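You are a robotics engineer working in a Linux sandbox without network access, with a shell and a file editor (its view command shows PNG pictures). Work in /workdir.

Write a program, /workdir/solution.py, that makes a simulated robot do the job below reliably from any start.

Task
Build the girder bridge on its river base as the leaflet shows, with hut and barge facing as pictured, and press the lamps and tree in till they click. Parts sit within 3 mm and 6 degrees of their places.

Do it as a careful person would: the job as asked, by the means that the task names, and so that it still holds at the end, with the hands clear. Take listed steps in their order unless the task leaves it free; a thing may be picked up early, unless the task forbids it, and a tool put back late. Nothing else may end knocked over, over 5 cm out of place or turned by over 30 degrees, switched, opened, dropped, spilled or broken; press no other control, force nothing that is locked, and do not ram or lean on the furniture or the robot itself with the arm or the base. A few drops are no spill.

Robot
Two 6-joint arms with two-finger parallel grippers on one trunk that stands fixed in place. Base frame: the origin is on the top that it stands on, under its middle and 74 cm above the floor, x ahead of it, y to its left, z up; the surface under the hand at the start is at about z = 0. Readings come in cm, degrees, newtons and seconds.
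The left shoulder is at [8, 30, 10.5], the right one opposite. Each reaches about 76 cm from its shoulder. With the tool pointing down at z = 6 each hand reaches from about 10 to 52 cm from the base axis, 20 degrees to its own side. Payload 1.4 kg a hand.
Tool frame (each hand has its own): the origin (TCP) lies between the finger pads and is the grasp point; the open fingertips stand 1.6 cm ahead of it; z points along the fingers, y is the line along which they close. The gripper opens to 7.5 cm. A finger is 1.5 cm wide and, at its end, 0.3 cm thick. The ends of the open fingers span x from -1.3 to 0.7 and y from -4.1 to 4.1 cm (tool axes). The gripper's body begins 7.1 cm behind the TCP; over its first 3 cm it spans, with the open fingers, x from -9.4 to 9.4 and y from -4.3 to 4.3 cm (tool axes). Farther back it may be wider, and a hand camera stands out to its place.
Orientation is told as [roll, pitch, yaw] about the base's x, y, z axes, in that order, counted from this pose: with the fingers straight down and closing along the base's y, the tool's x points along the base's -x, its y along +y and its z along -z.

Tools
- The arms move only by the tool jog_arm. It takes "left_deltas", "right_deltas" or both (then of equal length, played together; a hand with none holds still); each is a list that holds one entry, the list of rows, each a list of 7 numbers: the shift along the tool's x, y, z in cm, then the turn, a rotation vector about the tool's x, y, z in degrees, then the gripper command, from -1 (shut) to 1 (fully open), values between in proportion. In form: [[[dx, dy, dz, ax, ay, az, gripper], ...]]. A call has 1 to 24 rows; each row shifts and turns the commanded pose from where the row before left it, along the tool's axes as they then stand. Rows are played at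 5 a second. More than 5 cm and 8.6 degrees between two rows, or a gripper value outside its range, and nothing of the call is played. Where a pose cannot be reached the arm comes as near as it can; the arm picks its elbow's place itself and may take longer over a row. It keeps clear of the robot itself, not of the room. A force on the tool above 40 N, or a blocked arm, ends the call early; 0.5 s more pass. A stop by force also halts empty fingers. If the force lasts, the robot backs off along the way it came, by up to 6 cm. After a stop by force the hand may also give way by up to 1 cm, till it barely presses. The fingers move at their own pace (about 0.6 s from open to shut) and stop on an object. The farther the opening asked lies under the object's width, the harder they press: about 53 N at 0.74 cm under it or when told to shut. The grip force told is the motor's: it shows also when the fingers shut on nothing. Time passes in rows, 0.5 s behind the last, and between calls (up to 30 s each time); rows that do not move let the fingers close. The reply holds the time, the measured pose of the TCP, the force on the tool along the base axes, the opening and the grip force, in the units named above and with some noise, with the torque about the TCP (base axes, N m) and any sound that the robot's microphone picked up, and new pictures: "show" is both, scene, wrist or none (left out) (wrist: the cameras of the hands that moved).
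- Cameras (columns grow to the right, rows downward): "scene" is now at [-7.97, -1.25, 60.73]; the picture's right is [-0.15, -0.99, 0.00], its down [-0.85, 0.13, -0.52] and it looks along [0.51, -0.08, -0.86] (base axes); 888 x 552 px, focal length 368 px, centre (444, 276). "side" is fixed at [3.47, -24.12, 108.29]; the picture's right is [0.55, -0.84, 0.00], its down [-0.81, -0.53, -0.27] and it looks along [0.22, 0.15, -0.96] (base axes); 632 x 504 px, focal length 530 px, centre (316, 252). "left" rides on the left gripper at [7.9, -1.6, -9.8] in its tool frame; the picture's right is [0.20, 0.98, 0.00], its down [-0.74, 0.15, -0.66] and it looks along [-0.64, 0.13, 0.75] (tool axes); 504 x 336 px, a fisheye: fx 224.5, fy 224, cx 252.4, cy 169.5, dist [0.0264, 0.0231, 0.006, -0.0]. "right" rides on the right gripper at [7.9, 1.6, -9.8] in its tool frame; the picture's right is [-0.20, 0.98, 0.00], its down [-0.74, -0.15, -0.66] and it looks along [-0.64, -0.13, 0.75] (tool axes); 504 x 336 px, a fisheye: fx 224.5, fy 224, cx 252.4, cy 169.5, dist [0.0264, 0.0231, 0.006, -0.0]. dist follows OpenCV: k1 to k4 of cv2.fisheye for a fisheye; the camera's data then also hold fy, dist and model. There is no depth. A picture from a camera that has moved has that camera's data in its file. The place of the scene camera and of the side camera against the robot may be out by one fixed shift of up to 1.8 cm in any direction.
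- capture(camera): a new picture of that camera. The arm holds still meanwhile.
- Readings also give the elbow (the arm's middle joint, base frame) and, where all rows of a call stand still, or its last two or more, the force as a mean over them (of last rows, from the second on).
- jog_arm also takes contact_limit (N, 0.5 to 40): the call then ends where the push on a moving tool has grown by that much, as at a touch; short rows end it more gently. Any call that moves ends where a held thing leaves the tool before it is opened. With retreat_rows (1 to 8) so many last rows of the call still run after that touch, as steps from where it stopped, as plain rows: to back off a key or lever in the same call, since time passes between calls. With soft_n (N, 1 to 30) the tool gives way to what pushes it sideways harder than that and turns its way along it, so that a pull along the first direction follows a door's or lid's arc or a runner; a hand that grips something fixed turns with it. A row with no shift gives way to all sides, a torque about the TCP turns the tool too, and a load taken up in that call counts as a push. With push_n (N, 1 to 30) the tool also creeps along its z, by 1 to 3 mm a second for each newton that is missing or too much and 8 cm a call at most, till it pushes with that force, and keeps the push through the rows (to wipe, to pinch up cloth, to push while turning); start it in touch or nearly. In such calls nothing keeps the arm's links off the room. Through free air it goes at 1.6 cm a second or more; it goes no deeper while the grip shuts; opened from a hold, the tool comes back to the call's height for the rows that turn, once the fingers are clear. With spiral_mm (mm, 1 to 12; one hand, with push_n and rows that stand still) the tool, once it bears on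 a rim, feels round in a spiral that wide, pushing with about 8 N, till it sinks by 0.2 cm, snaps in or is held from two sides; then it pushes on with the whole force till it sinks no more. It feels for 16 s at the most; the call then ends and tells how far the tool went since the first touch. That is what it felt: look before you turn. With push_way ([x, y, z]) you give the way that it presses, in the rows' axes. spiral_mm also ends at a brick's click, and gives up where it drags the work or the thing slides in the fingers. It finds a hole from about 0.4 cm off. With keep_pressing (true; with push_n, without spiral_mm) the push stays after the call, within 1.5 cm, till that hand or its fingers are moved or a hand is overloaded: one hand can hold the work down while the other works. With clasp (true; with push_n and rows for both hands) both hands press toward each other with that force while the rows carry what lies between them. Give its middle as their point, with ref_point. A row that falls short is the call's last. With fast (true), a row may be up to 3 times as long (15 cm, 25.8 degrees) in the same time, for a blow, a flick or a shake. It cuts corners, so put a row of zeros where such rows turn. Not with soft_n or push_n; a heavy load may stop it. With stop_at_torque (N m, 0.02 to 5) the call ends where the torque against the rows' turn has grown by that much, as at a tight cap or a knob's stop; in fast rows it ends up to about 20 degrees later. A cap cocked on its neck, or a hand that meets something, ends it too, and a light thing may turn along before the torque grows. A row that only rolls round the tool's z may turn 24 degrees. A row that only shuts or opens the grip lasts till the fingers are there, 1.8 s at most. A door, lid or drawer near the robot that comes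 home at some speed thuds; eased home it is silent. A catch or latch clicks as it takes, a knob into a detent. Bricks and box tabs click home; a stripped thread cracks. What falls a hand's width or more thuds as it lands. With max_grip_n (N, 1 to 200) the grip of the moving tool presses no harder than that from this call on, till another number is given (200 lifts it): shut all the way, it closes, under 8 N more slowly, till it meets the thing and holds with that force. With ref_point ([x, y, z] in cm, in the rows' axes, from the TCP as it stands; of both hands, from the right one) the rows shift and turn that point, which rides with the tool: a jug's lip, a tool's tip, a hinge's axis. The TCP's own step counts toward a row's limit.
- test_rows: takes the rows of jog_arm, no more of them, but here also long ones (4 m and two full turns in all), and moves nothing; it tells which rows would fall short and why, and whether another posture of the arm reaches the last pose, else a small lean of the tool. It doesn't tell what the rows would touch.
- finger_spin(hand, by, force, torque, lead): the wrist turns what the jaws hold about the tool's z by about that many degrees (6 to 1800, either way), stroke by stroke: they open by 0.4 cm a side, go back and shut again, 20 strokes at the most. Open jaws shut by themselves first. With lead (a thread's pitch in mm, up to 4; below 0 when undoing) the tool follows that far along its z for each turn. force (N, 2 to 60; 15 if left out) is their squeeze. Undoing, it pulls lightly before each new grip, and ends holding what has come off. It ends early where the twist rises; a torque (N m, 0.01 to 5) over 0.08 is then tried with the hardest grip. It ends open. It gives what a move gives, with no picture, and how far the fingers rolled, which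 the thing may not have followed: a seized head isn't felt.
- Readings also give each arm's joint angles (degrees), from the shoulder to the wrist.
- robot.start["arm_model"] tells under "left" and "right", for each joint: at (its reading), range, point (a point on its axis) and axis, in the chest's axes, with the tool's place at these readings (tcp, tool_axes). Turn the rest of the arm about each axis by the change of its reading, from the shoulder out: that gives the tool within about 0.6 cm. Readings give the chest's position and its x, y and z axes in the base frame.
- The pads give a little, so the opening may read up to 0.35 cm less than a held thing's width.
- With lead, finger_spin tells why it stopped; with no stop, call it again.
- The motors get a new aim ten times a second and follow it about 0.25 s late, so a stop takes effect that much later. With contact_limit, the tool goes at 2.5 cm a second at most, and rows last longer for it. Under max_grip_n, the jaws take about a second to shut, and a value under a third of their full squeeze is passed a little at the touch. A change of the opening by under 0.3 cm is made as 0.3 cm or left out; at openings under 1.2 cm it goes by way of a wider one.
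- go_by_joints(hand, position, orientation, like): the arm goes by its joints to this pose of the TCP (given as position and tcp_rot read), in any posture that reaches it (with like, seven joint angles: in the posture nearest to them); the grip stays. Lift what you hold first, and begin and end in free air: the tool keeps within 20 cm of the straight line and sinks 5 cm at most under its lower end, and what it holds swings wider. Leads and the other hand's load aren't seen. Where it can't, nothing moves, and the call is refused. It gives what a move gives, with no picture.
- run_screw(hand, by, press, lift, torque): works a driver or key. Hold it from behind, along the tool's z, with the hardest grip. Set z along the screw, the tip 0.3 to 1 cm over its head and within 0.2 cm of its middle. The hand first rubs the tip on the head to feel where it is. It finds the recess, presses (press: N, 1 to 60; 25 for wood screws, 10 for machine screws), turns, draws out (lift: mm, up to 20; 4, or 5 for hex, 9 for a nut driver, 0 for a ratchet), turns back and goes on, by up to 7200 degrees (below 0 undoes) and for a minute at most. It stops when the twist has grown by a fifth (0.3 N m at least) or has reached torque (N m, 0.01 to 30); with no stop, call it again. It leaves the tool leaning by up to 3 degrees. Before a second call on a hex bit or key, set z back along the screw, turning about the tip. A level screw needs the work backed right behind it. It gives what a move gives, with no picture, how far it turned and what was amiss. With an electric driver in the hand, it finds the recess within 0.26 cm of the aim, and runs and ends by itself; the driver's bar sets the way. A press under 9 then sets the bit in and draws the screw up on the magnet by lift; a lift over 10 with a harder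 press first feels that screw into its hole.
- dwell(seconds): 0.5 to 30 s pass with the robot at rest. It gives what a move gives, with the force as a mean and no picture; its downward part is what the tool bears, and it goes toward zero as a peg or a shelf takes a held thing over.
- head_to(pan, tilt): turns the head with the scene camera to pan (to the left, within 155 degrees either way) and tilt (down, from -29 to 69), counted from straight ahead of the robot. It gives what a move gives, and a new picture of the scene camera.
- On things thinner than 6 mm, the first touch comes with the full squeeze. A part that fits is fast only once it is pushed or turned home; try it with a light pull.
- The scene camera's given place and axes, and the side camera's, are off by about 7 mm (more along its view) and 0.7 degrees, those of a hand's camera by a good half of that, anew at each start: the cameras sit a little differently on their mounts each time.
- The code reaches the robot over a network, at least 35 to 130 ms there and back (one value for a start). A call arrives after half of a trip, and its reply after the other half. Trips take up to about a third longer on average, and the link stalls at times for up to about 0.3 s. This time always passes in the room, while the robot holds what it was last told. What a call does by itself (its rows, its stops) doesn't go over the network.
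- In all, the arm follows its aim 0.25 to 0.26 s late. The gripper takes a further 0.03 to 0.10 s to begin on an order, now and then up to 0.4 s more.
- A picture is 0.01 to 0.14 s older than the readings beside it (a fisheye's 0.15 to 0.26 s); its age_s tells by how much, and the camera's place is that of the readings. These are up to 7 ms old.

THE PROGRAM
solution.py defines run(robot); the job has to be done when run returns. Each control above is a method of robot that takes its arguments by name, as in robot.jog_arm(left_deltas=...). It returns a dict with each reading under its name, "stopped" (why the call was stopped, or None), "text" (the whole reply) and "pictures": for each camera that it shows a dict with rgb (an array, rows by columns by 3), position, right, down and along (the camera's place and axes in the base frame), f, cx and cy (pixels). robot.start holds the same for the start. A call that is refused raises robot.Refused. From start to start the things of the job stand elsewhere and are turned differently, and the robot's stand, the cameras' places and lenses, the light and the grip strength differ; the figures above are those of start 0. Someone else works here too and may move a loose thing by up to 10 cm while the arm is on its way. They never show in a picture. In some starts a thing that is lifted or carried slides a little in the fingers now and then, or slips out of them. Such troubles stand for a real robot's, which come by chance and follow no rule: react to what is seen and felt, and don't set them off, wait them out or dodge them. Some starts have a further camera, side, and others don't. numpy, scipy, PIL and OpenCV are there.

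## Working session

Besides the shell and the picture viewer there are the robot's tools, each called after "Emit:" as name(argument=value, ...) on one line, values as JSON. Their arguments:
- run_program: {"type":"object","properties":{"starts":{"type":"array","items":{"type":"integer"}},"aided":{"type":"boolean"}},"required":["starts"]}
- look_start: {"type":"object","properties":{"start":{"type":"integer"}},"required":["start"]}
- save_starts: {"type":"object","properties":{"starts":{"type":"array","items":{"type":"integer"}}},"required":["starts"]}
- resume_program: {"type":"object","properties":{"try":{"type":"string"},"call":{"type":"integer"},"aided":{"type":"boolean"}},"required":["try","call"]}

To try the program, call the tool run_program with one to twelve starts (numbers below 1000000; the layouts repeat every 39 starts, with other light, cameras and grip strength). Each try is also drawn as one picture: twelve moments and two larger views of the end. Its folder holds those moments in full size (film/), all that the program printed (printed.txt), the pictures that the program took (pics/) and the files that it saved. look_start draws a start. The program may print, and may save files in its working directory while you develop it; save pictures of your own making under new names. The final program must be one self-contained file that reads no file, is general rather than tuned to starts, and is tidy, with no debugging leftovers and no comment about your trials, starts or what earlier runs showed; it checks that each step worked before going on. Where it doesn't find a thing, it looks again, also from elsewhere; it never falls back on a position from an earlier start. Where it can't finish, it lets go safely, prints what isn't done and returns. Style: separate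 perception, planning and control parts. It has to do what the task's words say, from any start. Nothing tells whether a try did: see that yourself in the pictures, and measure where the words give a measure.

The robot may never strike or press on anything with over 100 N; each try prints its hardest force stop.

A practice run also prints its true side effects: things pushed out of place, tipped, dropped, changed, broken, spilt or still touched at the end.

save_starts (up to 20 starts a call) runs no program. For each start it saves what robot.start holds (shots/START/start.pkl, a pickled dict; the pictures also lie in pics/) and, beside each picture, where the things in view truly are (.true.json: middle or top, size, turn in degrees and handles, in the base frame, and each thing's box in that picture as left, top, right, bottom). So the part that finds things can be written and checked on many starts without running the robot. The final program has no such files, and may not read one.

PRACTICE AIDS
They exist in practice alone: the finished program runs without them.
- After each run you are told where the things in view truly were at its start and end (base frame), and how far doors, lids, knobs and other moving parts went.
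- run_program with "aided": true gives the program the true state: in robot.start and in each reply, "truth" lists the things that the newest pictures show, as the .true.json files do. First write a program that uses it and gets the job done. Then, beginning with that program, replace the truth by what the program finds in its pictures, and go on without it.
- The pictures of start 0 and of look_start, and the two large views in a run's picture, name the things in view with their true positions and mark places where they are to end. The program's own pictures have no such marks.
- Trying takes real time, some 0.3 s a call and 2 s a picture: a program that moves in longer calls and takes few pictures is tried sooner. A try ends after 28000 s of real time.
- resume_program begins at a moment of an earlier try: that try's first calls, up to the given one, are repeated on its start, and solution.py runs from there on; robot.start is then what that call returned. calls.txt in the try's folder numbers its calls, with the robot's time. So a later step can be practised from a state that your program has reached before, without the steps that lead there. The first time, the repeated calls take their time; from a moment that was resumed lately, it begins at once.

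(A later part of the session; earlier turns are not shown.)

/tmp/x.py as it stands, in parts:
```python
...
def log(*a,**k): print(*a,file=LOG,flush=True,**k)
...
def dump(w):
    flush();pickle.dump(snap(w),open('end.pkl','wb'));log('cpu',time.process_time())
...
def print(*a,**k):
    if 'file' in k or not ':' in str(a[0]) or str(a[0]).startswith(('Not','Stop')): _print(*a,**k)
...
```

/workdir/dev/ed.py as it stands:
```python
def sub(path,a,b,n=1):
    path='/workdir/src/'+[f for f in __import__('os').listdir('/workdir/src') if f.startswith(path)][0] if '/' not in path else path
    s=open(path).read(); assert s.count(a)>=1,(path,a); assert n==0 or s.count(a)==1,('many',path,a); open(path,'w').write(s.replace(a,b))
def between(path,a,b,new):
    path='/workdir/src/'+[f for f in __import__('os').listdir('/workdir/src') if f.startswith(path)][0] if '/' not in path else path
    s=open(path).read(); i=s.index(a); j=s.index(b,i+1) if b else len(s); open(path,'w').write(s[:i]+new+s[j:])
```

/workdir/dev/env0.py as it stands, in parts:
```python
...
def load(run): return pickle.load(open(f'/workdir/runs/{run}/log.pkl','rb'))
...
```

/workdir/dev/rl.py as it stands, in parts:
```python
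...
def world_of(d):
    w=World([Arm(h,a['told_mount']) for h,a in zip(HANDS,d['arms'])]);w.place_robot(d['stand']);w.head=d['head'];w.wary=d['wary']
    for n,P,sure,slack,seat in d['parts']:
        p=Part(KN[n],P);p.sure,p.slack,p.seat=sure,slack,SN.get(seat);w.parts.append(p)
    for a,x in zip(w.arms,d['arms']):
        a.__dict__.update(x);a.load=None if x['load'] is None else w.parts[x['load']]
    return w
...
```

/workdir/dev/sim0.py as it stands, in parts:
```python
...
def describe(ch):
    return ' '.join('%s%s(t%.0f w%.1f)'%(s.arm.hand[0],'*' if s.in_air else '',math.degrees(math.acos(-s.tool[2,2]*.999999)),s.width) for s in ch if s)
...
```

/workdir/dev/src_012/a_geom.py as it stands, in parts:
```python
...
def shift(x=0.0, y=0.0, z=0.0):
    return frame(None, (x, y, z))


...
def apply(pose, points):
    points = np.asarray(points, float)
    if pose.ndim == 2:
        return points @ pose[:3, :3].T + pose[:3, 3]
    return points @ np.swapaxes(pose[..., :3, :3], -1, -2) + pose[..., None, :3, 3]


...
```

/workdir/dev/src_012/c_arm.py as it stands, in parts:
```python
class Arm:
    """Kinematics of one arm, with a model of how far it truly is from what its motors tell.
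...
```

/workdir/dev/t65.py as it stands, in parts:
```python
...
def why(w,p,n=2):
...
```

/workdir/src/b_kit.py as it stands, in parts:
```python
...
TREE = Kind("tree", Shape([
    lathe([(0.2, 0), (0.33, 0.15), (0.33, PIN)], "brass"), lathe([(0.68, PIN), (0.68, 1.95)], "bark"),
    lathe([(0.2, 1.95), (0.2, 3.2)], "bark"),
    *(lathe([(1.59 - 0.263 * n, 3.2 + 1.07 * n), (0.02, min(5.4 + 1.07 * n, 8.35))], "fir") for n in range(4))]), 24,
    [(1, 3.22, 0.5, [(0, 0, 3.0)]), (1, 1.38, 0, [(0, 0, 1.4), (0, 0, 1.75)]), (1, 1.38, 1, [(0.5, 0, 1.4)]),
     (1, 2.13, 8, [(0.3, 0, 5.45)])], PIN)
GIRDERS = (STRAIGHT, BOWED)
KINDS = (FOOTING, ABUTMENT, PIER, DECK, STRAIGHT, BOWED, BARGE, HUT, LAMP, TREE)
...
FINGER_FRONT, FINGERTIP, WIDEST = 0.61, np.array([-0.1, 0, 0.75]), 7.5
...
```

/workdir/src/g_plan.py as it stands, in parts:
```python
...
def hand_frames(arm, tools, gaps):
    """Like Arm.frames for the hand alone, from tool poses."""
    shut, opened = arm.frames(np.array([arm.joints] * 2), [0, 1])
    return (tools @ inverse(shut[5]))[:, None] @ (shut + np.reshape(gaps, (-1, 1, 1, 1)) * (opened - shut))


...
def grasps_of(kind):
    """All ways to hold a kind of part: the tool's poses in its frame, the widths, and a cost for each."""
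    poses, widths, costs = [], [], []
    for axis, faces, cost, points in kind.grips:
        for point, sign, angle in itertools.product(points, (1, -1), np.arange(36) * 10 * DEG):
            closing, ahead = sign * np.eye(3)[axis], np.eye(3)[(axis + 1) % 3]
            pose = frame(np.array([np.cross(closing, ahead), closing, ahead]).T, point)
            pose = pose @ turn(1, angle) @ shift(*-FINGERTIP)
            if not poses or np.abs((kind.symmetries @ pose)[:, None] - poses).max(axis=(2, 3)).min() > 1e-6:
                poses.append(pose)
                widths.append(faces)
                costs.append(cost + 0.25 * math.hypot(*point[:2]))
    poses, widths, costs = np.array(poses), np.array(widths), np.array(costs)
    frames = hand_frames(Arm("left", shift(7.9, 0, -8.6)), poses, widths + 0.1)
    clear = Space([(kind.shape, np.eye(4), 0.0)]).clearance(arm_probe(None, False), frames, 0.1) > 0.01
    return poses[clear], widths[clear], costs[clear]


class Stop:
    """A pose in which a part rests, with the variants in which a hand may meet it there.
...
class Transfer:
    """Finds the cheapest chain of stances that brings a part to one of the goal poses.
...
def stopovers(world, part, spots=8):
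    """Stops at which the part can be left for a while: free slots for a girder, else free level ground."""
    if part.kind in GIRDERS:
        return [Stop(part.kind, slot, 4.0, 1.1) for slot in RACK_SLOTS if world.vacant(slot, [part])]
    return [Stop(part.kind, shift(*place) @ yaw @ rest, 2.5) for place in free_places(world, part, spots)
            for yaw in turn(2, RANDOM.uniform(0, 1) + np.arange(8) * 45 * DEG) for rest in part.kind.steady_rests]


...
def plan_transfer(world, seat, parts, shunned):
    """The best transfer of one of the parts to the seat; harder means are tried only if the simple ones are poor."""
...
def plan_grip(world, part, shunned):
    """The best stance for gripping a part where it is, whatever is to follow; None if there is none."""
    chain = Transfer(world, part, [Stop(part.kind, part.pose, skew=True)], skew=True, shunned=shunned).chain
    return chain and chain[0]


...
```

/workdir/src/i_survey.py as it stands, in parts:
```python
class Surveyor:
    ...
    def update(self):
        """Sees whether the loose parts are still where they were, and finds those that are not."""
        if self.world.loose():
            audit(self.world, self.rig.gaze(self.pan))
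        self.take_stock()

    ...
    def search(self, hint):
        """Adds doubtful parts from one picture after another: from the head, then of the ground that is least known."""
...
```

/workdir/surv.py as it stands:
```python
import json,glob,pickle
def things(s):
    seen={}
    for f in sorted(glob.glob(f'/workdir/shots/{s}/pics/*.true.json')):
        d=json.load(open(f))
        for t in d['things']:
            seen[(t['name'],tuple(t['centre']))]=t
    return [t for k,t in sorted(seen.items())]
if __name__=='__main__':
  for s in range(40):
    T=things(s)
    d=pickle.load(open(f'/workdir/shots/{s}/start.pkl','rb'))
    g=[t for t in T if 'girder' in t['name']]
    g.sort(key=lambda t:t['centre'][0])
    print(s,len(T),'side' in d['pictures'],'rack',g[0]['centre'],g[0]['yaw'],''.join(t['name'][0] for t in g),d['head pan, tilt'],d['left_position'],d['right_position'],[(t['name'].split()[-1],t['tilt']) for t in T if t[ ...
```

```bash
cd /workdir; cat src/c_arm.py
```

```text
class Arm:
    """Kinematics of one arm, with a model of how far it truly is from what its motors tell.

    The error model is a shift and turn of the arm's foot, an offset and a sag for each joint, and a shift and
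    turn of the camera on its mount. It is learned from pictures of the base and of the arm's own fingers.
    """

    UPPER, FORE, KINK, WRIST = 26.4, math.hypot(24.5, 6), math.atan2(6, 24.5), 7.4
    TOOL = np.array([4.4, 0, 16.63])
    MASSES = ((1, (0, 0, 13.2), 1.2), (2, (-3, 0, 12.2), 1.0), (3, (0, 0, 2.2), 0.45), (4, (0, 0, 0), 0.4),
              (5, (-4, 0, -10), 0.8))
    FOOT, OFFSET, SAG, MOUNT = slice(0, 6), slice(6, 12), slice(12, 18), slice(18, 24)
    USUAL = np.concatenate([[0, 0, 0, 0, -DEG, 0], np.array([0, 0.6, -0.6, 0, 0, 0]) * DEG,
                            np.array([0, 0.035, 0.09, 0.25, 0.95, 1.0]) * DEG, np.zeros(6)])
    SPREAD = np.concatenate([[1.2, 1.2, 0.3], np.array([0.3, 0.4, 0.5]) * DEG,
                             np.array([0.8, 0.5, 0.5, 2, 2.5, 2]) * DEG,
                             np.array([0.01, 0.02, 0.06, 0.1, 0.3, 1.0]) * DEG, [0.4] * 3, [0.5 * DEG] * 3])

    def __init__(self, hand, told_mount):
        self.hand, self.side, self.told_mount = hand, 1 if hand == "left" else -1, told_mount
        self.stand, self.parked = np.eye(4), np.array([85 * self.side, 12, 70, 70, 0, 0]) * DEG
        self.joints, self.gap, self.load = np.zeros(6), WIDEST, None
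        self.hold = self.firm_hold = np.eye(4)  # the load's pose in the tool: as last seen, and as it was gripped
        self.foot = shift(5.98, 30 * self.side + 0.01, 10.5)
        self.low = np.array([-171.5 if hand == "left" else -146.5, -86.5, 31.5, -86.5, -86.5, -116.5]) * DEG
        self.high = np.array([146.5 if hand == "left" else 171.5, 116.5, 173.5, 86.5, 86.5, 116.5]) * DEG
        self.errors = self.USUAL.copy()
        self.sightings, self.finger_sightings = [], []
        self.covariance = np.diag(self.SPREAD ** 2)

    def told_links(self, joints):
        """The frames of the six links, the last one being the tool's, for one or many sets of joint angles."""
        q = np.moveaxis(np.asarray(joints, float), -1, 0)
        steps = (turn(2, q[0]), shift(x=2) @ turn(1, q[1]), shift(z=self.UPPER) @ turn(1, q[2]),
                 shift(-6, 0, 24.5) @ turn(1, q[3]), shift(z=self.WRIST) @ turn(0, q[4]),
                 turn(2, q[5]) @ shift(*self.TOOL))
        return np.stack(list(itertools.accumulate(steps, np.matmul, initial=self.foot))[1:], axis=-3)

    def told_tool(self, joints):
        return self.told_links(joints)[..., 5, :, :]

    def told_joints(self, tool):
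        """Inverse kinematics for one or many poses; not-a-number where the pose is too far."""
        rotation = tool[..., :3, :3]
        centre = tool[..., :3, 3] - rotation @ self.TOOL - self.foot[:3, 3]
        swing = np.arctan2(centre[..., 1], centre[..., 0])
        local = turn(2, -swing)[..., :3, :3] @ rotation
        lean = -np.arcsin(np.clip(local[..., 1, 2], -1, 1))
        pitch = np.arctan2(local[..., 0, 2], local[..., 2, 2]) % (2 * math.pi)
        rest = (turn(0, -lean) @ turn(1, -pitch))[..., :3, :3] @ local
        out = np.hypot(centre[..., 0], centre[..., 1]) - 2 - self.WRIST * np.sin(pitch)
        up = centre[..., 2] - self.WRIST * np.cos(pitch)
        cosine = (out ** 2 + up ** 2 - self.UPPER ** 2 - self.FORE ** 2) / (2 * self.UPPER * self.FORE)
        elbow = np.arccos(np.where(np.abs(cosine) < 1, cosine, np.nan))
        shoulder = np.arctan2(out, up) - np.arctan2(self.FORE * np.sin(elbow), self.UPPER + self.FORE * cosine)
        return np.stack([swing, shoulder, elbow + self.KINK, pitch - shoulder - elbow - self.KINK, lean,
                         np.arctan2(rest[..., 1, 0], rest[..., 0, 0])], axis=-1)

    def _slack(self, joints, errors):
        """True minus told joint angles."""
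        links = self.told_links(joints)
        torque, weight, moment = np.zeros(np.shape(joints)), 0.0, 0.0
        for number, place, mass in self.MASSES[::-1]:
            link = links[..., number, :3, :]
            weight, moment = weight + 0.098 * mass, moment + 0.098 * mass * (link @ (*place, 1))
            lever, axis = moment - weight * link[..., 3], link[..., (2, 1, 1, 1, 0, 2)[number]]
            torque[..., number] = lever[..., 0] * axis[..., 1] - lever[..., 1] * axis[..., 0]
        return errors[self.OFFSET] + errors[self.SAG] * torque

    def _stand(self, errors):
        return self.stand @ self.foot @ twist(errors[self.FOOT]) @ inverse(self.foot)

    def links(self, joints, errors=None):
        """Where the links truly are at these told joint angles."""
        errors = self.errors if errors is None else errors
        return self._stand(errors) @ self.told_links(joints + self._slack(joints, errors))

    @property
    def tool(self):
        return self.links(self.joints)[5]

    def frames(self, joints, gap):
        """The poses of the links, the camera, the two fingers and the load for many sets of joint angles.

        Two more follow: where, seen from the hand, the robot takes its own base and this arm's upper link to be.
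        """
        links, told = self.links(joints), self.told_links(joints)
        believed = links[:, 5:] @ inverse(told[:, 5:])
        riders = links[:, 5:] @ np.array([self.mount, np.eye(4), np.eye(4), self.hold])
        riders[:, 1:3, :3, 3] += riders[:, 1:3, :3, 1] * np.reshape(gap, (-1, 1, 1)) * [[0.5], [-0.5]]
        return np.concatenate([links, riders, believed, believed @ told[:, 1:2]], axis=1)

    def bodies(self, joints=None):
        return list(zip(ARM_SHAPES, self.frames(np.array([self.joints if joints is None else joints]), self.gap)[0]))

    def joints_for(self, tool):
        """The told joint angles at which the tool truly has this pose."""
        true = self.told_joints(inverse(self._stand(self.errors)) @ tool)
        return true - self._slack(true - self.errors[self.OFFSET], self.errors)

    def leeway(self, joints):
        """The angle left to the nearest joint limit, or to where the wrist comes over the first joint's axis."""
        slants = np.cumsum(joints[..., 1:4], axis=-1) - (0, self.KINK, 0)
        off_axis = (np.sin(slants) @ (self.UPPER, self.FORE, self.WRIST) - 3) / self.FORE
        to_limit = np.minimum(joints - self.low, self.high - joints).min(axis=-1)
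        return np.nan_to_num(np.minimum(to_limit, off_axis), nan=-1.0)

    def feasible(self, joints):
        """The nearest joint angles within the limits that leave the fingertips, or the load's foot, in place."""
        def place(angles):
            return apply(self.told_tool(angles), [self.hold[:3, 3] if self.load else FINGERTIP]).swapaxes(-1, -2)

        near = np.clip(joints, self.low, self.high)
        slopes = np.concatenate([place(near + step) - place(near) for step in 1e-4 * np.eye(6)[:3]], axis=-1) / 1e-4
        for _ in range(2):
            near[..., :3] += np.linalg.solve(slopes, place(joints) - place(near))[..., 0]
        return np.clip(near, self.low, self.high)

    @property
    def mount(self):
        return self.told_mount @ twist(self.errors[self.MOUNT])

    def _camera(self, joints, errors):
        return self.links(joints, errors)[..., 5, :, :] @ self.told_mount @ twist(errors[self.MOUNT])

    def _camera_slopes(self, joints):
        """The camera poses, and how they move in their own axes with each error."""
        poses = self._camera(joints, self.errors)
        moved = [small_twist(inverse(poses) @ self._camera(joints, self.errors + step)) / 1e-5
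                 for step in np.eye(len(self.errors)) * 1e-5]
        return poses, np.stack(moved, axis=-1)

    def camera_doubt(self):
        """The covariance of the camera's present pose in its own axes."""
        slopes = self._camera_slopes(self.joints)[1]
        return slopes @ self.covariance @ slopes.T + doubt_of(0.05, 0.1)

    def learn_camera(self, seen_pose, information):
        """Takes in where a picture shows the camera to be; information is in the camera's axes."""
        weight = np.linalg.inv(np.linalg.inv(information / 2 + np.eye(6) * 1e-3) + doubt_of(0.04, 0.06))
        self.sightings = [old for old in self.sightings if np.abs(old[0] - self.joints).max() > 4 * DEG]
        self.sightings.append((self.joints, seen_pose, weight))
        self._solve()

    def learn_mount(self, seen_mount, information):
        """Takes in where a picture shows the camera to sit against the fingers."""
        weight = np.linalg.inv(np.linalg.inv(information / 4 + np.eye(6) * 1e-3) + doubt_of(0.06, 0.15))
        self.finger_sightings.append((untwist(inverse(self.told_mount) @ seen_mount), weight))
        self._solve()

    def _solve(self):
        """Robust least squares over all sightings."""
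        for _ in range(6):
            terms = [(np.eye(24)[self.MOUNT], seen - self.errors[self.MOUNT], weight)
                     for seen, weight in self.finger_sightings]
            if self.sightings:
                joints, seen, weights = (np.array(column) for column in zip(*self.sightings))
                poses, slopes = self._camera_slopes(joints)
                terms += zip(slopes, small_twist(inverse(poses) @ seen), weights)
            information, pull = np.diag(self.SPREAD ** -2), (self.USUAL - self.errors) / self.SPREAD ** 2
            for slopes, miss, weight in terms:
                weighted = slopes.T @ weight / math.sqrt(1 + miss @ weight @ miss / 12)
                information, pull = information + weighted @ slopes, pull + weighted @ miss
            self.covariance = np.linalg.inv(information)
            step = self.covariance @ pull
            self.errors = self.errors + step
            if step @ pull < 0.3:
                break
```

```bash
cd /workdir/dev; cat > t72.py <<'P'
from rl import *
from t65 import why
w=world_of(pickle.load(open('/workdir/runs/015_start189/end.pkl','rb')))
p=[p for p in w.parts if p.kind is TREE][0];print(p.centre,p.sure,p.slack,w.wary);p.sure=True
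why(w,p,4)
t=time.time();T=plan_transfer(w,SN['tree'],[p],[]);print(T and (T.cost,describe(T.chain)),time.time()-t)
s=plan_grip(w,p,[]);print(s and describe([s]))
T=Transfer(w,p,[Stop(p.kind,SN['tree'].pose,spare=.9)],stopovers(w,p),True,True);print(T.cost)
for st in T.stops[:2]:
    ok=np.isfinite(st.costs);print(ok.sum(),(ok&st.examined).sum(),sorted(set(np.nonzero(ok&st.examined)[1])),T.count)
    for h in sorted(set(np.nonzero(ok)[1])): g=T.grasps[h%T.count];print('   ',h//T.count,apply(g,FINGERTIP),'%.0f'%np.degrees(np.arccos(-g[2,2])),'xz %.1f'%g[2,0],ok[:,h].sum(),(ok&st.examined)[:,h].sum(),'%.1f'%st.costs[:,h].min()) if st is T.stops[0] else 0
P
python t72.py
```

```text
[17.8 44.7  4.5] False 1.0 False
  l n0 lee 1.1 room 1.42 t50 [0. 0. 3.] BOARD
  l n0 lee 10.7 room -0.43 t60 [0. 0. 3.] TABLE
  l n0 lee 15.0 room -1.10 t60 [0. 0. 3.] BOARD
  l n0 lee 27.2 room -1.32 t60 [0. 0. 3.] BOARD
None 0.88555908203125
None
inf
0 0 [] 115
196 8 [12, 18] 115
```

```bash
cd /workdir/dev; cat t23.py; cat par.sh; grep -n "TREE\|BARGE" mock.py mock0.py | head; cat > t73.py <<'P'
from sim0 import *
G,W,C=grasps_of(TREE)
D={}
for g,w in zip(G,W): D.setdefault((tuple(apply(g,FINGERTIP).round(2)),w),[]).append(int(round(np.degrees(np.arctan2(g[2,0],-g[2,2])))))
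for k,v in D.items(): print(k,sorted(v))
print([(k.name,len(grasps_of(k)[0])) for k in KINDS])
P
python t73.py | sed 's/np.float64//g'
```

```text
from sim0 import *
import os;V=os.environ.get('V')
def trial(w,s):
    out=[];t0=time.process_time()
    for seat in SEATS:
      for attempt in range(4):
        t=time.time();L=w.loose(seat.kind)
        if not L: p=part_(seat.kind,seat.pose,.05);p.seat=seat;w.parts.append(p);break
        T=plan_transfer(w,seat,L,());n=[]
        if T is None:
            C=plan_clearing(w,[p.centre for p in L]+[seat.pose[:3,3]],L,())
            if C and attempt<3: out.append('clear '+C.part.kind.name);C.part.pose=C.chain[-1].rest;continue
            out.append('FAIL %s %s'%(seat.name,L[0].centre));L[0].pose,L[0].seat=seat.pose,seat;break
        for a,b in zip(T.chain[::2],T.chain[1::2]):
            if a.in_air or b.in_air: continue
            arm=a.arm;T.part.pose=a.rest
            for o in w.arms:
                if o is not arm: o.joints=np.radians([75*o.side,-10,80,70,0,0])
            p=plan_path(w,arm,arm.joints_for(shift(*a.away)@a.tool),a.gap);n.append(p is not None and len(p))
            arm.load=T.part;arm.gap=a.width;arm.hold=inverse(a.grasp);arm.joints=arm.joints_for(headroom(w,arm,shift(z=seat.kind.lift)@a.tool))
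            p=plan_path(w,arm,arm.joints_for(headroom(w,arm,shift(z=seat.kind.lift)@b.tool)),a.width);n.append(p is not None and len(p))
            arm.load=None;arm.joints=arm.joints_for(shift(*b.away)@b.tool)
        if V and T.cost>5: print('   ',seat.name,'%.1f'%T.cost,describe(T.chain),'%.1fs'%(time.time()-t))
        if T.cost>8 or not all(n): out.append('%s:%.0f/%d%s%s'%(''.join(x[0] for x in seat.name.split()),T.cost,len(T.chain)//2,'*'*any(x.in_air for x in T.chain),'' if all(n) else ' NOPATH%s'%n))
        T.part.pose,T.part.seat,T.part.slack=seat.pose,seat,.05
        break
    print(s,-w.stand[:2,3].round(),'cpu %.0f'%(time.process_time()-t0),*out,flush=True)
if __name__=='__main__':
  for s in map(int,sys.argv[1:]): trial(truth_world(s),s)
#!/bin/bash
# par.sh script args... : runs each arg separately, two at a time
s=$1; shift; printf '%s\n' "$@" | xargs -P2 -n1 python $s
mock.py:10:        for k,xy in((BARGE,(6,25.5)),(TREE,(15,29))): w.parts.append(part_(k,k.settled(shift(*xy)),0))
((0.0, 0.0, 3.0), 3.22) [-170, -160, -150, -140, -130, -120, -110, -100, -90, -80, -70, -60, -50, -40, -30, -20, -10, 0, 10, 20, 30, 40, 50, 60, 70, 80, 90, 100, 110, 120, 130, 140, 150, 160, 170, 180]
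((0.0, 0.0, 1.4), 1.38) [-170, -160, -150, -140, -130, -120, -110, -100, 60, 70, 80, 90, 100, 110, 120, 130, 140, 150, 160, 170, 180]
((0.0, 0.0, 1.75), 1.38) [-170, -160, -150, -140, -130, -120, 70, 80, 90, 100, 110, 120, 130, 140, 150, 160, 170, 180]
((0.5, 0.0, 1.4), 1.38) [-170, -170, -160, -160, -150, -150, -140, -140, -130, -130, -120, -120, -110, -110, -100, 60, 70, 70, 80, 80, 90, 90, 100, 100, 110, 110, 120, 120, 130, 130, 140, 140, 150, 150, 160, 160, 170, 170, 180, 180]
[('footing', 216), ('abutment', 636), ('pier', 497), ('deck', 349), ('straight girder', 626), ('bowed girder', 346), ('barge', 544), ('hut', 538), ('lamp', 348), ('tree', 115)]
```

```bash
cd /workdir; sed -n '1,30p;105,254p' src/a_geom.py
```

```text
"""Builds the girder bridge kit with two arms.

The file has five parts: geometry, the description of kit and robot, perception, planning and control.
Lengths are in cm and angles in radians. Poses are 4x4 matrices in the kit's frame, except for "told" poses,
which are the robot's own readings in its base frame.
"""
import functools
import itertools
import math
import os
import re

os.environ.setdefault("OPENBLAS_NUM_THREADS", "1")

import cv2
import numpy as np
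from scipy.sparse import csr_array
from scipy.sparse.csgraph import dijkstra
from scipy.spatial import ConvexHull

cv2.setNumThreads(1)
RANDOM = np.random.default_rng(0)
DEG = math.pi / 180
UP = np.array([0.0, 0.0, 1.0])
HANDS = ("left", "right")


# ======================================================================================================
# Geometry
# ======================================================================================================

def lattice(*axes):
    return np.array(list(itertools.product(*axes)), float)


def upright(direction):
    """The least turn that brings a direction to point straight up."""
    axis = np.cross(direction, (0, 0, 1))
    sine = np.linalg.norm(axis)
    return twist([0, 0, 0, *((axis / sine if sine > 1e-6 else np.eye(3)[0]) * math.atan2(sine, direction[2]))])


def angle_between(first, second):
    """The angle of the turn from one pose to another."""
    trace = np.sum(first[..., :3, :3] * second[..., :3, :3], axis=(-1, -2))
    return np.arccos(np.clip((trace - 1) / 2, -1, 1))


class Solid:
    """A convex piece of a thing, possibly with convex pockets cut into it and another paint on its level faces."""

    def __init__(self, points, paint, level_paint=None, pockets=()):
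        self.points, self.pockets = np.asarray(points, float), list(pockets)
        hull = ConvexHull(self.points)
        equations, self.volume = hull.equations, hull.volume
        same = np.abs(equations[:, None] - equations).max(axis=2) < 1e-6
        self.planes = equations[~np.tril(same, -1).any(axis=1)]
        level = np.abs(self.planes[:, 2]) > 0.999
        self.paints = np.where(level, PAINT[level_paint or paint], PAINT[paint])
        on_plane = (np.abs(self.points @ self.planes[:, :3].T + self.planes[:, 3]) < 1e-6).astype(int)
        self.edges = np.argwhere(np.triu(on_plane @ on_plane.T >= 2, 1))
        shared = on_plane[self.edges[:, 0]] * on_plane[self.edges[:, 1]]
        self.edge_normals = self.planes[np.argsort(-shared, axis=1)[:, :2], :3]


def block(x, y, z, paint, level_paint=None, pockets=()):
    """A box; each extent is a pair of limits or a width about zero."""
    limits = [(-e / 2, e / 2) if np.isscalar(e) else e for e in (x, y, z)]
    return Solid(lattice(*limits), paint, level_paint, pockets)


def plinth(length, width, height, paint, level_paint=None, pockets=()):
    """A box that stands on the origin, its lower edges chamfered."""
    sole = lattice(about(0, length - 0.3), about(0, width - 0.3), [0])
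    body = lattice(about(0, length), about(0, width), (0.15, height))
    return Solid(np.vstack([sole, body]), paint, level_paint, pockets)


def about(middle, width):
    return middle - width / 2, middle + width / 2


def lathe(profile, paint, at=(0, 0), pockets=(), sides=12):
    """A round piece from (radius, height) pairs."""
    angles = np.arange(sides) * 2 * math.pi / sides
    swell = math.pi / sides / math.sin(math.pi / sides)
    return Solid([(at[0] + swell * r * math.cos(a), at[1] + swell * r * math.sin(a), z)
                  for r, z in profile for a in angles], paint, None, pockets)


class Shape:
    """A rigid set of solids. For collisions it is a box for each solid, or for each storey if heights are given."""

    def __init__(self, solids, storeys=None):
        self.solids = solids
        groups = {}
        for number, solid in enumerate(solids):
            key = number if storeys is None else np.searchsorted(storeys, solid.points[:, 2].min() + 0.01)
            groups.setdefault(key, []).extend(solid.points)
        self.boxes = np.array([(np.min(points, axis=0), np.max(points, axis=0)) for points in groups.values()])
        self.pieces = solids + [pocket for solid in solids for pocket in solid.pockets]
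        self.points = np.vstack([solid.points for solid in solids])
        self.low, self.high = self.points.min(axis=0), self.points.max(axis=0)
        self.centre = (self.low + self.high) / 2
        self.radius = np.linalg.norm(self.points - self.centre, axis=1).max()
        self.edges = np.vstack([piece.points[piece.edges] for piece in self.pieces])
        self.edge_normals = np.vstack([piece.edge_normals * (piece in solids) for piece in self.pieces])

    def bodies(self, pose):
        return [(self, pose)]


class Group:
    """Several (shape, pose) pairs that are fitted to a picture as one body."""

    def __init__(self, members):
        self.members = members
        self.edges = np.vstack([apply(pose, shape.edges) for shape, pose in members])
        self.edge_normals = np.vstack([shape.edge_normals @ pose[:3, :3].T for shape, pose in members])

    def bodies(self, pose):
        return [(shape, pose @ place) for shape, place in self.members]


def skin(shape, spacing):
    """Points all over the faces of a shape's boxes."""
    points = []
    for low, high in shape.boxes:
        grid = lattice(*(np.linspace(a, b, int((b - a) / spacing) + 2) for a, b in zip(low, high)))
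        points.append(grid[((grid == low) | (grid == high)).any(axis=1)])
    return np.vstack(points)


def pierce(solid, eye, rays):
    """Inverse distances at which rays (3 x n) cross the solid's planes, split into entering and leaving ones."""
    offset = solid.planes[:, :3] @ eye + solid.planes[:, 3] + 1e-9
    nearness = (solid.planes[:, :3] / -offset[:, None]).astype(np.float32) @ rays
    front = offset > 0
    return front, nearness[front], nearness[~front]


def cast(bodies, eye, rays):
    """Follows unit rays into (shape, pose) pairs: inverse distance, body, paint and normal of what is hit."""
    count = len(rays)
    nearness, normal = np.zeros(count, np.float32), np.zeros((count, 3), np.float32)
    owner, paint = np.full(count, -1), np.zeros(count, int)
    rays = np.asarray(rays, np.float32)
    for number, (shape, pose) in enumerate(bodies):
        towards = apply(pose, shape.centre) - eye
        beyond = towards @ towards - shape.radius ** 2
        chosen = np.flatnonzero(rays @ towards.astype(np.float32) > (math.sqrt(beyond) if beyond > 0 else -1e9))
        if not len(chosen):
            continue
        local_eye = (eye - pose[:3, 3]) @ pose[:3, :3]
        local_rays = pose[:3, :3].T.astype(np.float32) @ rays[chosen].T
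        for solid in shape.solids:
            front, entering, leaving = pierce(solid, local_eye, local_rays)
            if not len(entering):
                continue
            enter, leave = entering.min(axis=0), leaving.max(axis=0)
            hits = np.flatnonzero((enter > leave) & (enter > nearness[chosen]))
            if not len(hits):
                continue
            faces = entering[:, hits].argmin(axis=0)
            enter, paints = enter[hits], solid.paints[front][faces]
            normals = (solid.planes[front, :3] @ pose[:3, :3].T)[faces]
            for pocket in solid.pockets:
                front, entering, leaving = pierce(pocket, local_eye, local_rays[:, hits])
                wall = leaving.max(axis=0)
                inside = np.flatnonzero((entering.min(axis=0, initial=1e9) >= enter) & (wall < enter))
                faces = leaving[:, inside].argmax(axis=0)
                enter[inside], paints[inside] = wall[inside], pocket.paints[~front][faces]
                normals[inside] = -(pocket.planes[~front, :3] @ pose[:3, :3].T)[faces]
            seen = (enter > leave[hits]) & (enter > nearness[chosen[hits]])
            where = chosen[hits[seen]]
            nearness[where], owner[where] = enter[seen], number
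            paint[where], normal[where] = paints[seen], normals[seen]
    return nearness, owner, paint, normal
```

```bash
cd /workdir/dev; python - <<'P'
from ed import *
sub('b_','(1, 2.13, 8, [(0.3, 0, 5.45)])','(1, 2.69, 4, [(0, 0, 4.3)])')
sub('g_','''    frames = hand_frames(Arm("left", shift(7.9, 0, -8.6)), poses, widths + 0.1)
''','''    frames = hand_frames(Arm("left", shift(7.9, 0, -8.6)), poses, widths + (0.7 if kind is TREE else 0.1))
''')
P
python t72.py | head -8; cat > t74.py <<'P'
"""tree and barge poses by layout, from the run logs"""
from rl import *
import os
X={}
for d in sorted(glob.glob('/workdir/runs/0*_start*/log.pkl')):
    s=int(d.split('start')[1].split('/')[0]);f=open(d,'rb');got={}
    for i in range(120):
        try: e=pickle.load(f)
        except Exception: break
        if not isinstance(e,dict) or 'world' not in e: break
        for n,P,sure,sl,seat in e['world']['parts']:
            if n in('tree','barge') and sure and not seat: got.setdefault(n,P)
        if len(got)==2: break
    if got: X.setdefault(s%39,{}).update(got)
pickle.dump(X,open('extra.pkl','wb'))
for k in range(39): print(k,*['%s%s'%(n[0],P[:2,3].round()) for n,P in sorted(X.get(k,{}).items())],end=' | ')
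P
python t74.py
```

```text
[17.8 44.7  4.5] False 1.0 False
  l n1 lee 8.1 room 0.87 t60 [0.  0.  4.3] TABLE
  l n1 lee 28.7 room -0.04 t60 [0.  0.  4.3] BOARD
  l n1 lee 24.1 room -0.04 t60 [0.  0.  4.3] BOARD
  l n1 lee 1.1 room 1.42 t50 [0. 0. 3.] BOARD
(15.069369316101074, 'l(t60 w2.7) l(t60 w2.7)') 0.6727745532989502
l(t60 w2.7)
15.069369316101074
0 b[-24.  30.] t[ 8. 47.] | 1 b[27. 30.] t[ 6. 24.] | 2 b[16. 31.] t[-13.   4.] | 3 b[ 1. 50.] t[-12.  49.] | 4 b[ 9. 40.] t[ 7. 48.] | 5 b[26. 34.] t[ 8. 33.] | 6 b[ 4. 25.] t[15. 29.] | 7 b[ 8. 32.] t[ 0. 24.] | 8 b[11. 27.] t[ 5. 24.] | 9 b[ 4. 25.] t[-33.   4.] | 10 b[-2. 48.] t[-13.   4.] | 11 b[10. 32.] t[-24.  44.] | 12 b[15. 29.] t[-21.  36.] | 13 b[22. 29.] t[-20.  16.] | 14 b[26. 39.] t[-14.  13.] | 15 b[19. 37.] t[21. 27.] | 16 b[13. 45.] t[-21.  37.] | 17 b[-12.  14.] t[15. 36.] | 18 b[-14.  49.] t[24. 28.] | 19 b[19. 30.] t[-18.  15.] | 20 | 21 b[10. 31.] t[19. 39.] | 22 b[14. 31.] t[ 7. 36.] | 23 b[10. 26.] t[-26.   8.] | 24 b[13. 37.] t[-21.  36.] | 25 b[25. 36.] t[23. 28.] | 26 b[ 2. 25.] t[-11.   3.] | 27 b[-23.  39.] t[ 7. 28.] | 28 b[16. 33.] t[-14.  47.] | 29 | 30 b[ 8. 43.] t[18. 26.] | 31 | 32 | 33 b[ 8. 31.] t[18. 45.] | 34 b[-3. 49.] t[21. 44.] | 35 b[19. 34.] t[-33.  26.] | 36 | 37 | 38 | 
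```

```bash
cd /workdir; cat > dev/ms.py <<'P'
"""compact insertion trace: ms.py RUN START t0 t1"""
import sys,re
t=0;t0,t1=map(float,sys.argv[3:5]);pic=None;F=''
for l in open('/workdir/runs/%s_start%s/log.txt'%tuple(sys.argv[1:3])):
    m=re.match(r'\s+([\d.]+) [lr] .*F (\[.*?\]) gap ([\d.]+)(.*)',l)
    if m: t=float(m[1]);F=','.join('%d'%float(x) for x in m[2][1:-1].split())+' g'+m[3]+m[4][:30]
    if not t0<=t<=t1: continue
    f=lambda s:','.join('%.1f'%float(x) for x in s.split())
    if 'picture' in l: pic=l.split()[1]
    elif 'fit group' in l: g=re.search(r'q([\d.]+).*\[(.*)\]',l)
    elif 'fit land' in l: la=re.search(r'q([\d.]+)',l)[1][1:]
    elif 'fit' in l and 'misfit' not in l: h=re.search(r'q([\d.]+).*\[(.*)\]',l)
    elif 'misfit' in l:
        a,b,c=re.findall(r'\[(.*?)\]',l)
        if len(sys.argv)>5 or float(a.split()[1])<8.6: print(pic,'d',f(b),'r',f(c),'F',F,'L'+la,'H'+h[1][1:],f(h[2]),'G'+g[1][1:],f(' '.join(g[2].split()[:3])))
    elif 'PLAN' in l or 'SETB' in l or 'SEATED' in l: print('%.0f'%t,l.strip()[:110])
P
python dev/ms.py 015 191 1000 1420
```

```text
176 d 0.1,-0.6,3.2 r 0.4,-0.1,0.4 F 1,0,0 g0.59 L.62 H.51 0.5,0.4,0.1,0.7,0.1,0.3 G.57 -0.8,-0.2,0.1
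177 d 0.2,-0.5,3.7 r 0.5,0.7,0.1 F 2,-2,5 g0.59 L.60 H.49 0.5,0.4,0.0,0.7,0.1,0.3 G.55 -1.1,0.0,-0.0
1027 UNSEATED front right straight girder
1036 SEATED front right straight girder
1036 PLAN rear middle bowed girder bowed girder [-12.5  35.2   3. ] t0 3.7 r(t30 w0.7) r(t30 w0.7) t=1037
188 d 0.3,0.1,6.4 r -1.0,-0.0,-0.4 F 4,0,4 g0.59 L.62 H.49 0.2,-0.4,0.3,-0.6,-0.3,-0.2 G.38 1.1,0.2,0.5
189 d 0.5,0.1,0.3 r -0.8,-0.2,-0.2 F 4,0,6 g0.59 L.60 H.49 -0.1,-0.2,0.7,-0.4,-0.4,-0.1 G.37 0.8,-0.4,0.8
1086 SEATED rear middle bowed girder
1086 PLAN front middle bowed girder bowed girder [-1.  35.3  3. ] t0 6.5 r(t41 w0.7) r(t40 w0.7) t=1087
200 d -0.8,0.8,6.8 r 0.0,-1.0,-0.1 F 3,-2,6 g0.59 L.63 H.47 -0.8,0.5,0.0,0.2,0.2,0.4 G.18 1.8,0.5,0.0
202 d -1.0,0.7,6.8 r 0.3,-0.8,-0.2 F 2,-2,6 g0.59 L.64 H.48 -0.8,0.5,0.1,0.3,0.2,0.3 G.17 1.8,0.6,0.2
204 d -0.7,-0.5,7.2 r 0.3,-0.2,-0.1 F 2,-2,6 g0.59 L.64 H.48 -1.0,0.4,0.1,0.3,0.2,0.1 G.19 1.7,0.4,0.2
210 d -0.7,0.2,7.3 r 0.8,-0.3,-0.0 F -2,-1,3 g0.59 L.64 H.51 -0.9,0.5,0.1,0.5,0.2,0.2 G.19 1.8,0.2,0.1
215 d -0.8,-0.5,7.2 r 0.4,-0.1,0.1 F 2,-3,7 g0.59 L.64 H.47 -0.9,0.5,0.1,0.4,0.2,0.3 G.17 1.5,0.4,0.3
220 d -0.8,1.1,6.9 r 0.5,-1.0,0.0 F 2,-1,5 g0.59 L.64 H.49 -0.8,0.5,0.0,0.3,0.2,0.3 G.18 1.1,0.0,0.2
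222 d 0.7,1.1,7.5 r -0.3,0.1,-0.3 F 1,-1,5 g0.59 L.64 H.49 -0.5,-0.5,0.1,-0.5,0.1,-0.4 G.17 1.3,0.1,0.2
1204 SETBACK the bowed girder does not go in
1207 PLAN front middle bowed girder bowed girder [ 0.6 -0.5 16. ] t1 5.9 held r(t41 w0.8) t=1207
227 d -0.3,0.7,6.7 r 0.6,-1.0,0.1 F 1,-1,6 g0.59 L.64 H.49 -0.5,-0.0,0.1,-0.1,0.1,-0.1 G.19 1.6,0.3,0.1
236 d -0.4,0.6,6.8 r 0.1,-0.5,-0.1 F 3,-2,8 g0.59 L.63 H.48 -0.7,0.4,0.0,0.4,0.2,0.2 G.18 1.6,0.4,0.1
241 d -0.9,1.2,7.1 r 0.3,-0.6,0.1 F 1,-1,4 g0.59 L.64 H.50 -0.6,0.8,0.1,0.6,0.2,0.6 G.19 1.6,-0.1,0.1
244 d -2.0,0.5,6.7 r 0.6,-0.8,0.1 F 1,-1,5 g0.59 L.64 H.50 -0.9,0.7,0.1,0.5,0.3,0.5 G.18 1.5,-0.2,0.3
249 d -0.8,-0.8,7.0 r 0.9,-0.3,-0.1 F -1,-4,6 g0.59 L.63 H.48 -0.8,0.8,0.1,0.8,0.2,0.4 G.18 1.7,0.1,0.3
253 d -0.5,0.2,7.0 r -0.1,-0.5,-0.2 F 1,-1,4 g0.59 L.64 H.50 -0.8,0.3,0.1,0.3,0.2,0.1 G.19 1.0,0.1,0.1
256 d 0.7,1.0,7.0 r -0.2,-0.2,0.1 F 0,-1,5 g0.59 L.64 H.47 -0.7,0.1,0.1,-0.0,0.2,0.1 G.17 0.9,0.1,0.3
1307 SETBACK the bowed girder does not go in
1311 PLAN front middle bowed girder bowed girder [ 0.4  0.  16.1] t1 9.7 held r(t41 w0.8) t=1311
264 d -0.6,0.3,7.0 r 0.4,-0.4,-0.0 F -3,-1,3 g0.59 L.64 H.49 -0.9,0.4,0.1,0.3,0.2,0.1 G.18 1.3,-0.0,0.1
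266 d -0.8,0.8,6.9 r -0.1,-0.7,-0.2 F 2,-2,8 g0.59 L.63 H.47 -0.9,0.4,0.1,0.5,0.2,0.1 G.18 1.6,0.1,0.1
269 d -0.7,0.5,7.0 r 0.8,-0.4,-0.2 F -2,-2,4 g0.59 L.63 H.48 -0.7,0.6,0.1,0.5,0.2,0.4 G.18 1.4,0.0,0.1
283 d -0.7,-0.0,6.7 r 0.5,-0.7,-0.3 F -1,-4,7 g0.59 L.63 H.48 -0.6,0.5,0.0,0.3,0.2,0.4 G.19 2.0,0.2,-0.0
286 d -0.6,1.2,6.8 r 0.0,-0.8,-0.2 F 2,0,5 g0.59 L.65 H.50 -0.6,0.2,0.0,-0.1,0.2,0.2 G.18 0.7,-0.1,0.2
291 d 0.9,2.0,6.5 r 0.1,-1.2,0.1 F 3,-2,7 g0.59 L.64 H.49 -0.6,-0.4,0.1,-0.4,0.2,-0.3 G.20 1.2,0.1,0.1
292 d 1.2,3.2,5.4 r -0.3,-2.3,-0.4 F 1,-5,12 g0.59 L.63 H.46 -0.5,-0.2,0.1,-0.4,0.4,-0.1 G.17 1.5,0.7,0.5
1417 UNSEATED front middle bowed girder
```

```bash
cd /workdir/dev; python rl.py 15_191:200p,200z,200pz,188pz; python ms.py 015 168 774 960
```

```text
157 d 0.2,-0.7,8.5 r -0.5,0.8,-0.1 F 3,-1,7 g0.6 L.67 H.46 -0.1,-0.4,0.1,-0.4,0.2,0.3 G.45 -0.7,-0.1,0.4
877 SETBACK the straight girder does not go in
879 PLAN front right straight girder straight girder [  0.3 -11.2  12.6] t4 6.6 held l(t20 w0.8) t=879
170 d 0.2,-0.3,4.6 r -0.2,0.8,0.3 F 5,-4,2 g0.6 L.71 H.54 -0.3,0.1,0.1,-0.1,0.2,-0.1 G.45 -0.8,-0.6,0.3
171 d 0.3,-0.9,0.4 r -0.1,1.2,0.5 F 4,-3,2 g0.6 L.68 H.52 -0.5,0.2,0.4,0.1,0.6,-0.3 G.43 -0.5,-0.4,0.4
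892 SEATED front right straight girder
892 PLAN rear middle bowed girder bowed girder [-12.5  35.3   3. ] t1 1.7 l(t31 w0.7) l(t30 w0.7) t=893
181 d 0.3,-0.0,2.4 r -0.1,-0.5,-0.2 F 4,-1,1 g0.6 L.56 H.60 -0.3,-0.0,0.2,0.0,0.5,-0.0 G.71 -0.8,-0.1,-0.0
182 d 0.5,-0.3,0.6 r -0.2,-0.4,-0.2 F 3,-1,1 g0.6 L.55 H.59 -0.3,-0.0,0.2,0.0,0.4,-0.0 G.72 -0.8,-0.1,0.1
940 SEATED rear middle bowed girder
940 PLAN front middle bowed girder bowed girder [-1.1 35.3  3. ] t1 1.0 l(t20 w0.7) l(t20 w0.7) t=941
```

View /workdir/v/a.png

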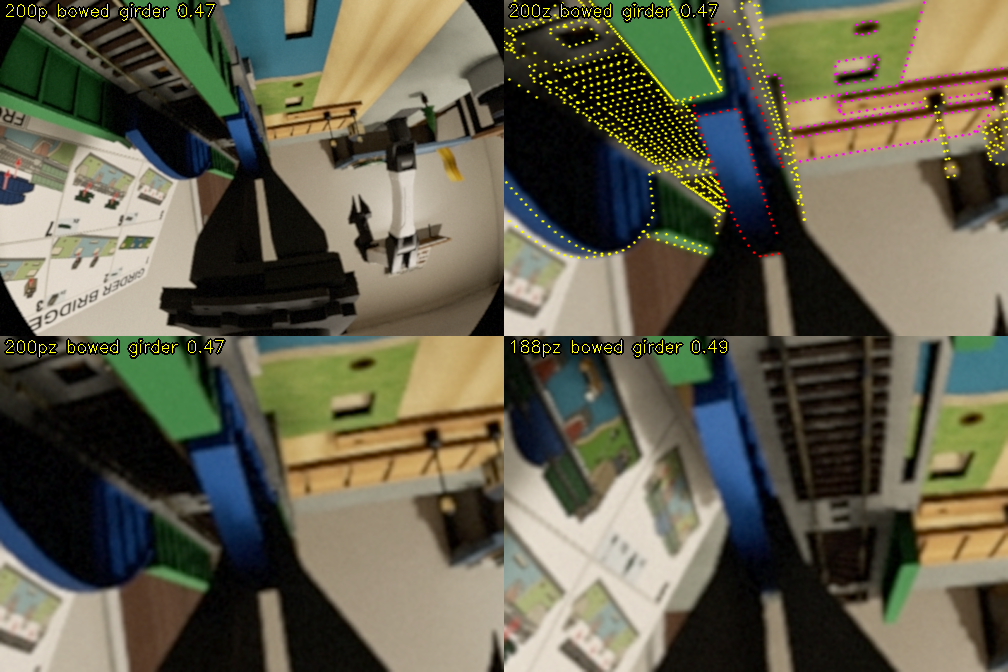

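```bash
cd /workdir/dev; python ms.py 015 168 774 892 all | cut -c1-130; python rl.py 15_168:142z,142pz,157z,170z
```

```text
143 d 1.3,0.6,11.1 r 0.3,0.7,2.1 F 1,-1,0 g0.6 L.67 H.48 -0.2,-0.9,1.4,-0.1,0.9,1.1 G.47 -0.2,0.1,0.5
144 d 0.4,1.1,11.9 r -0.0,0.2,-0.1 F 4,-3,1 g0.6 L.66 H.45 -0.1,-0.1,-0.3,-0.3,-0.1,0.0 G.44 -0.4,0.1,0.5
145 d 0.2,-0.2,12.2 r 0.1,0.0,-0.1 F 3,-2,1 g0.6 L.66 H.44 -0.1,-0.3,-0.2,-0.3,-0.1,0.1 G.45 -0.5,0.2,0.3
146 d 0.6,-0.4,9.6 r -0.0,0.9,0.5 F 3,-1,7 g0.6 L.67 H.49 0.0,-0.8,0.2,-0.2,0.2,0.8 G.44 -0.3,-0.1,0.2
147 d -1.4,-0.3,12.1 r 0.4,-0.4,-0.5 F 0,0,-1 g0.6 L.64 H.43 -0.0,-0.1,0.2,0.1,0.1,0.2 G.47 -0.7,0.2,0.2
148 d -0.1,-0.6,11.4 r -0.4,-0.1,0.1 F 4,-2,1 g0.6 L.67 H.49 -0.1,-0.6,0.1,-0.1,0.2,0.7 G.47 -0.8,0.1,0.3
149 d -0.3,-0.7,9.6 r 0.4,0.8,0.1 F 2,0,6 g0.6 L.68 H.45 0.1,-0.5,0.2,0.1,0.1,0.7 G.45 -0.7,-0.1,0.2
150 d 0.4,0.1,10.5 r -0.3,-0.5,0.2 F 5,-3,4 g0.6 L.64 H.50 0.0,-0.8,0.2,-0.2,0.2,0.9 G.45 -0.8,0.2,0.4
151 d 0.5,-0.6,9.6 r -0.3,0.7,0.2 F 2,0,8 g0.6 L.67 H.49 -0.0,-0.7,0.2,-0.2,0.2,0.7 G.45 -0.6,-0.0,0.3
152 d -1.4,-0.9,9.6 r 0.3,-0.8,-1.1 F 5,-3,4 g0.6 L.66 H.47 0.1,-0.1,-0.1,0.1,-0.1,0.2 G.48 -0.8,0.2,0.5
153 d -1.0,-0.5,9.9 r 0.4,0.2,0.7 F 4,-4,2 g0.6 L.69 H.52 0.1,-0.7,0.2,-0.0,0.1,0.8 G.49 -0.6,0.0,0.4
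154 d -0.0,-0.3,12.3 r -0.1,-0.1,-0.3 F 4,-3,2 g0.6 L.69 H.43 -0.2,-0.3,-0.5,-0.2,-0.3,0.2 G.49 -0.6,0.1,0.5
155 d 0.3,-0.2,9.6 r -0.5,0.8,0.2 F -2,1,3 g0.6 L.69 H.47 -0.0,-0.6,0.1,-0.2,0.1,0.6 G.44 -0.8,-0.1,0.2
156 d 0.0,-0.4,9.7 r 0.2,-0.3,0.2 F 5,-3,3 g0.6 L.65 H.46 0.1,-0.6,0.1,-0.1,0.1,0.7 G.44 -0.8,0.2,0.5
157 d 0.2,-0.7,8.5 r -0.5,0.8,-0.1 F 3,-1,7 g0.6 L.67 H.46 -0.1,-0.4,0.1,-0.4,0.2,0.3 G.45 -0.7,-0.1,0.4
158 d -0.7,-1.2,10.9 r 0.7,-0.2,0.3 F 5,-4,2 g0.6 L.68 H.51 -0.1,-0.8,0.4,-0.1,0.4,0.9 G.48 -1.0,0.1,0.7
159 d -0.2,0.5,12.1 r -0.3,-0.3,-0.3 F 2,-1,0 g0.6 L.66 H.47 -0.0,-0.4,0.1,-0.1,0.1,0.5 G.45 -1.0,0.0,0.3
160 d 0.6,-0.2,9.7 r -0.2,0.6,0.0 F 3,-1,8 g0.6 L.67 H.51 -0.1,-0.7,0.3,-0.1,0.3,0.8 G.44 -1.0,-0.3,0.2
161 d -0.6,0.3,10.4 r 0.9,-0.3,0.2 F 4,-3,3 g0.6 L.64 H.41 0.1,-0.0,0.6,0.6,0.5,0.5 G.47 -0.9,0.1,0.4
162 d -0.3,-0.1,9.5 r -0.6,0.6,-0.1 F 2,0,9 g0.6 L.66 H.47 -0.0,-0.3,0.2,0.1,0.2,0.4 G.47 -0.8,-0.1,0.1
163 d -2.2,-2.1,9.8 r 0.1,-0.7,-0.7 F 5,-4,3 g0.6 L.68 H.51 -0.1,-0.1,-0.0,-0.1,0.1,0.1 G.49 -0.9,0.0,0.4
164 d -0.8,-0.2,10.7 r 0.0,-0.1,0.2 F 4,-3,2 g0.6 L.71 H.50 -0.1,-0.4,0.2,-0.0,0.3,0.6 G.48 -0.8,-0.0,0.4
165 d 0.5,0.4,11.4 r 0.2,-0.1,0.3 F 4,-3,1 g0.6 L.69 H.47 -0.1,-0.3,0.2,0.1,0.3,0.5 G.45 -0.7,-0.1,0.4
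166 d 1.2,-0.1,9.3 r -0.5,1.1,0.4 F 3,-1,6 g0.6 L.69 H.51 -0.1,-0.4,0.3,0.1,0.3,0.6 G.46 -0.8,-0.2,0.2
877 SETBACK the straight girder does not go in
879 PLAN front right straight girder straight girder [  0.3 -11.2  12.6] t4 6.6 held l(t20 w0.8) t=879
169 d -0.1,0.5,10.7 r 0.4,-0.4,-0.9 F 4,-3,1 g0.6 L.68 H.50 -0.3,0.6,-0.2,-0.2,-0.0,-0.8 G.45 -0.8,-0.1,0.5
170 d 0.2,-0.3,4.6 r -0.2,0.8,0.3 F 5,-4,2 g0.6 L.71 H.54 -0.3,0.1,0.1,-0.1,0.2,-0.1 G.45 -0.8,-0.6,0.3
171 d 0.3,-0.9,0.4 r -0.1,1.2,0.5 F 4,-3,2 g0.6 L.68 H.52 -0.5,0.2,0.4,0.1,0.6,-0.3 G.43 -0.5,-0.4,0.4
892 SEATED front right straight girder
892 PLAN rear middle bowed girder bowed girder [-12.5  35.3   3. ] t1 1.7 l(t31 w0.7) l(t30 w0.7) t=893
```

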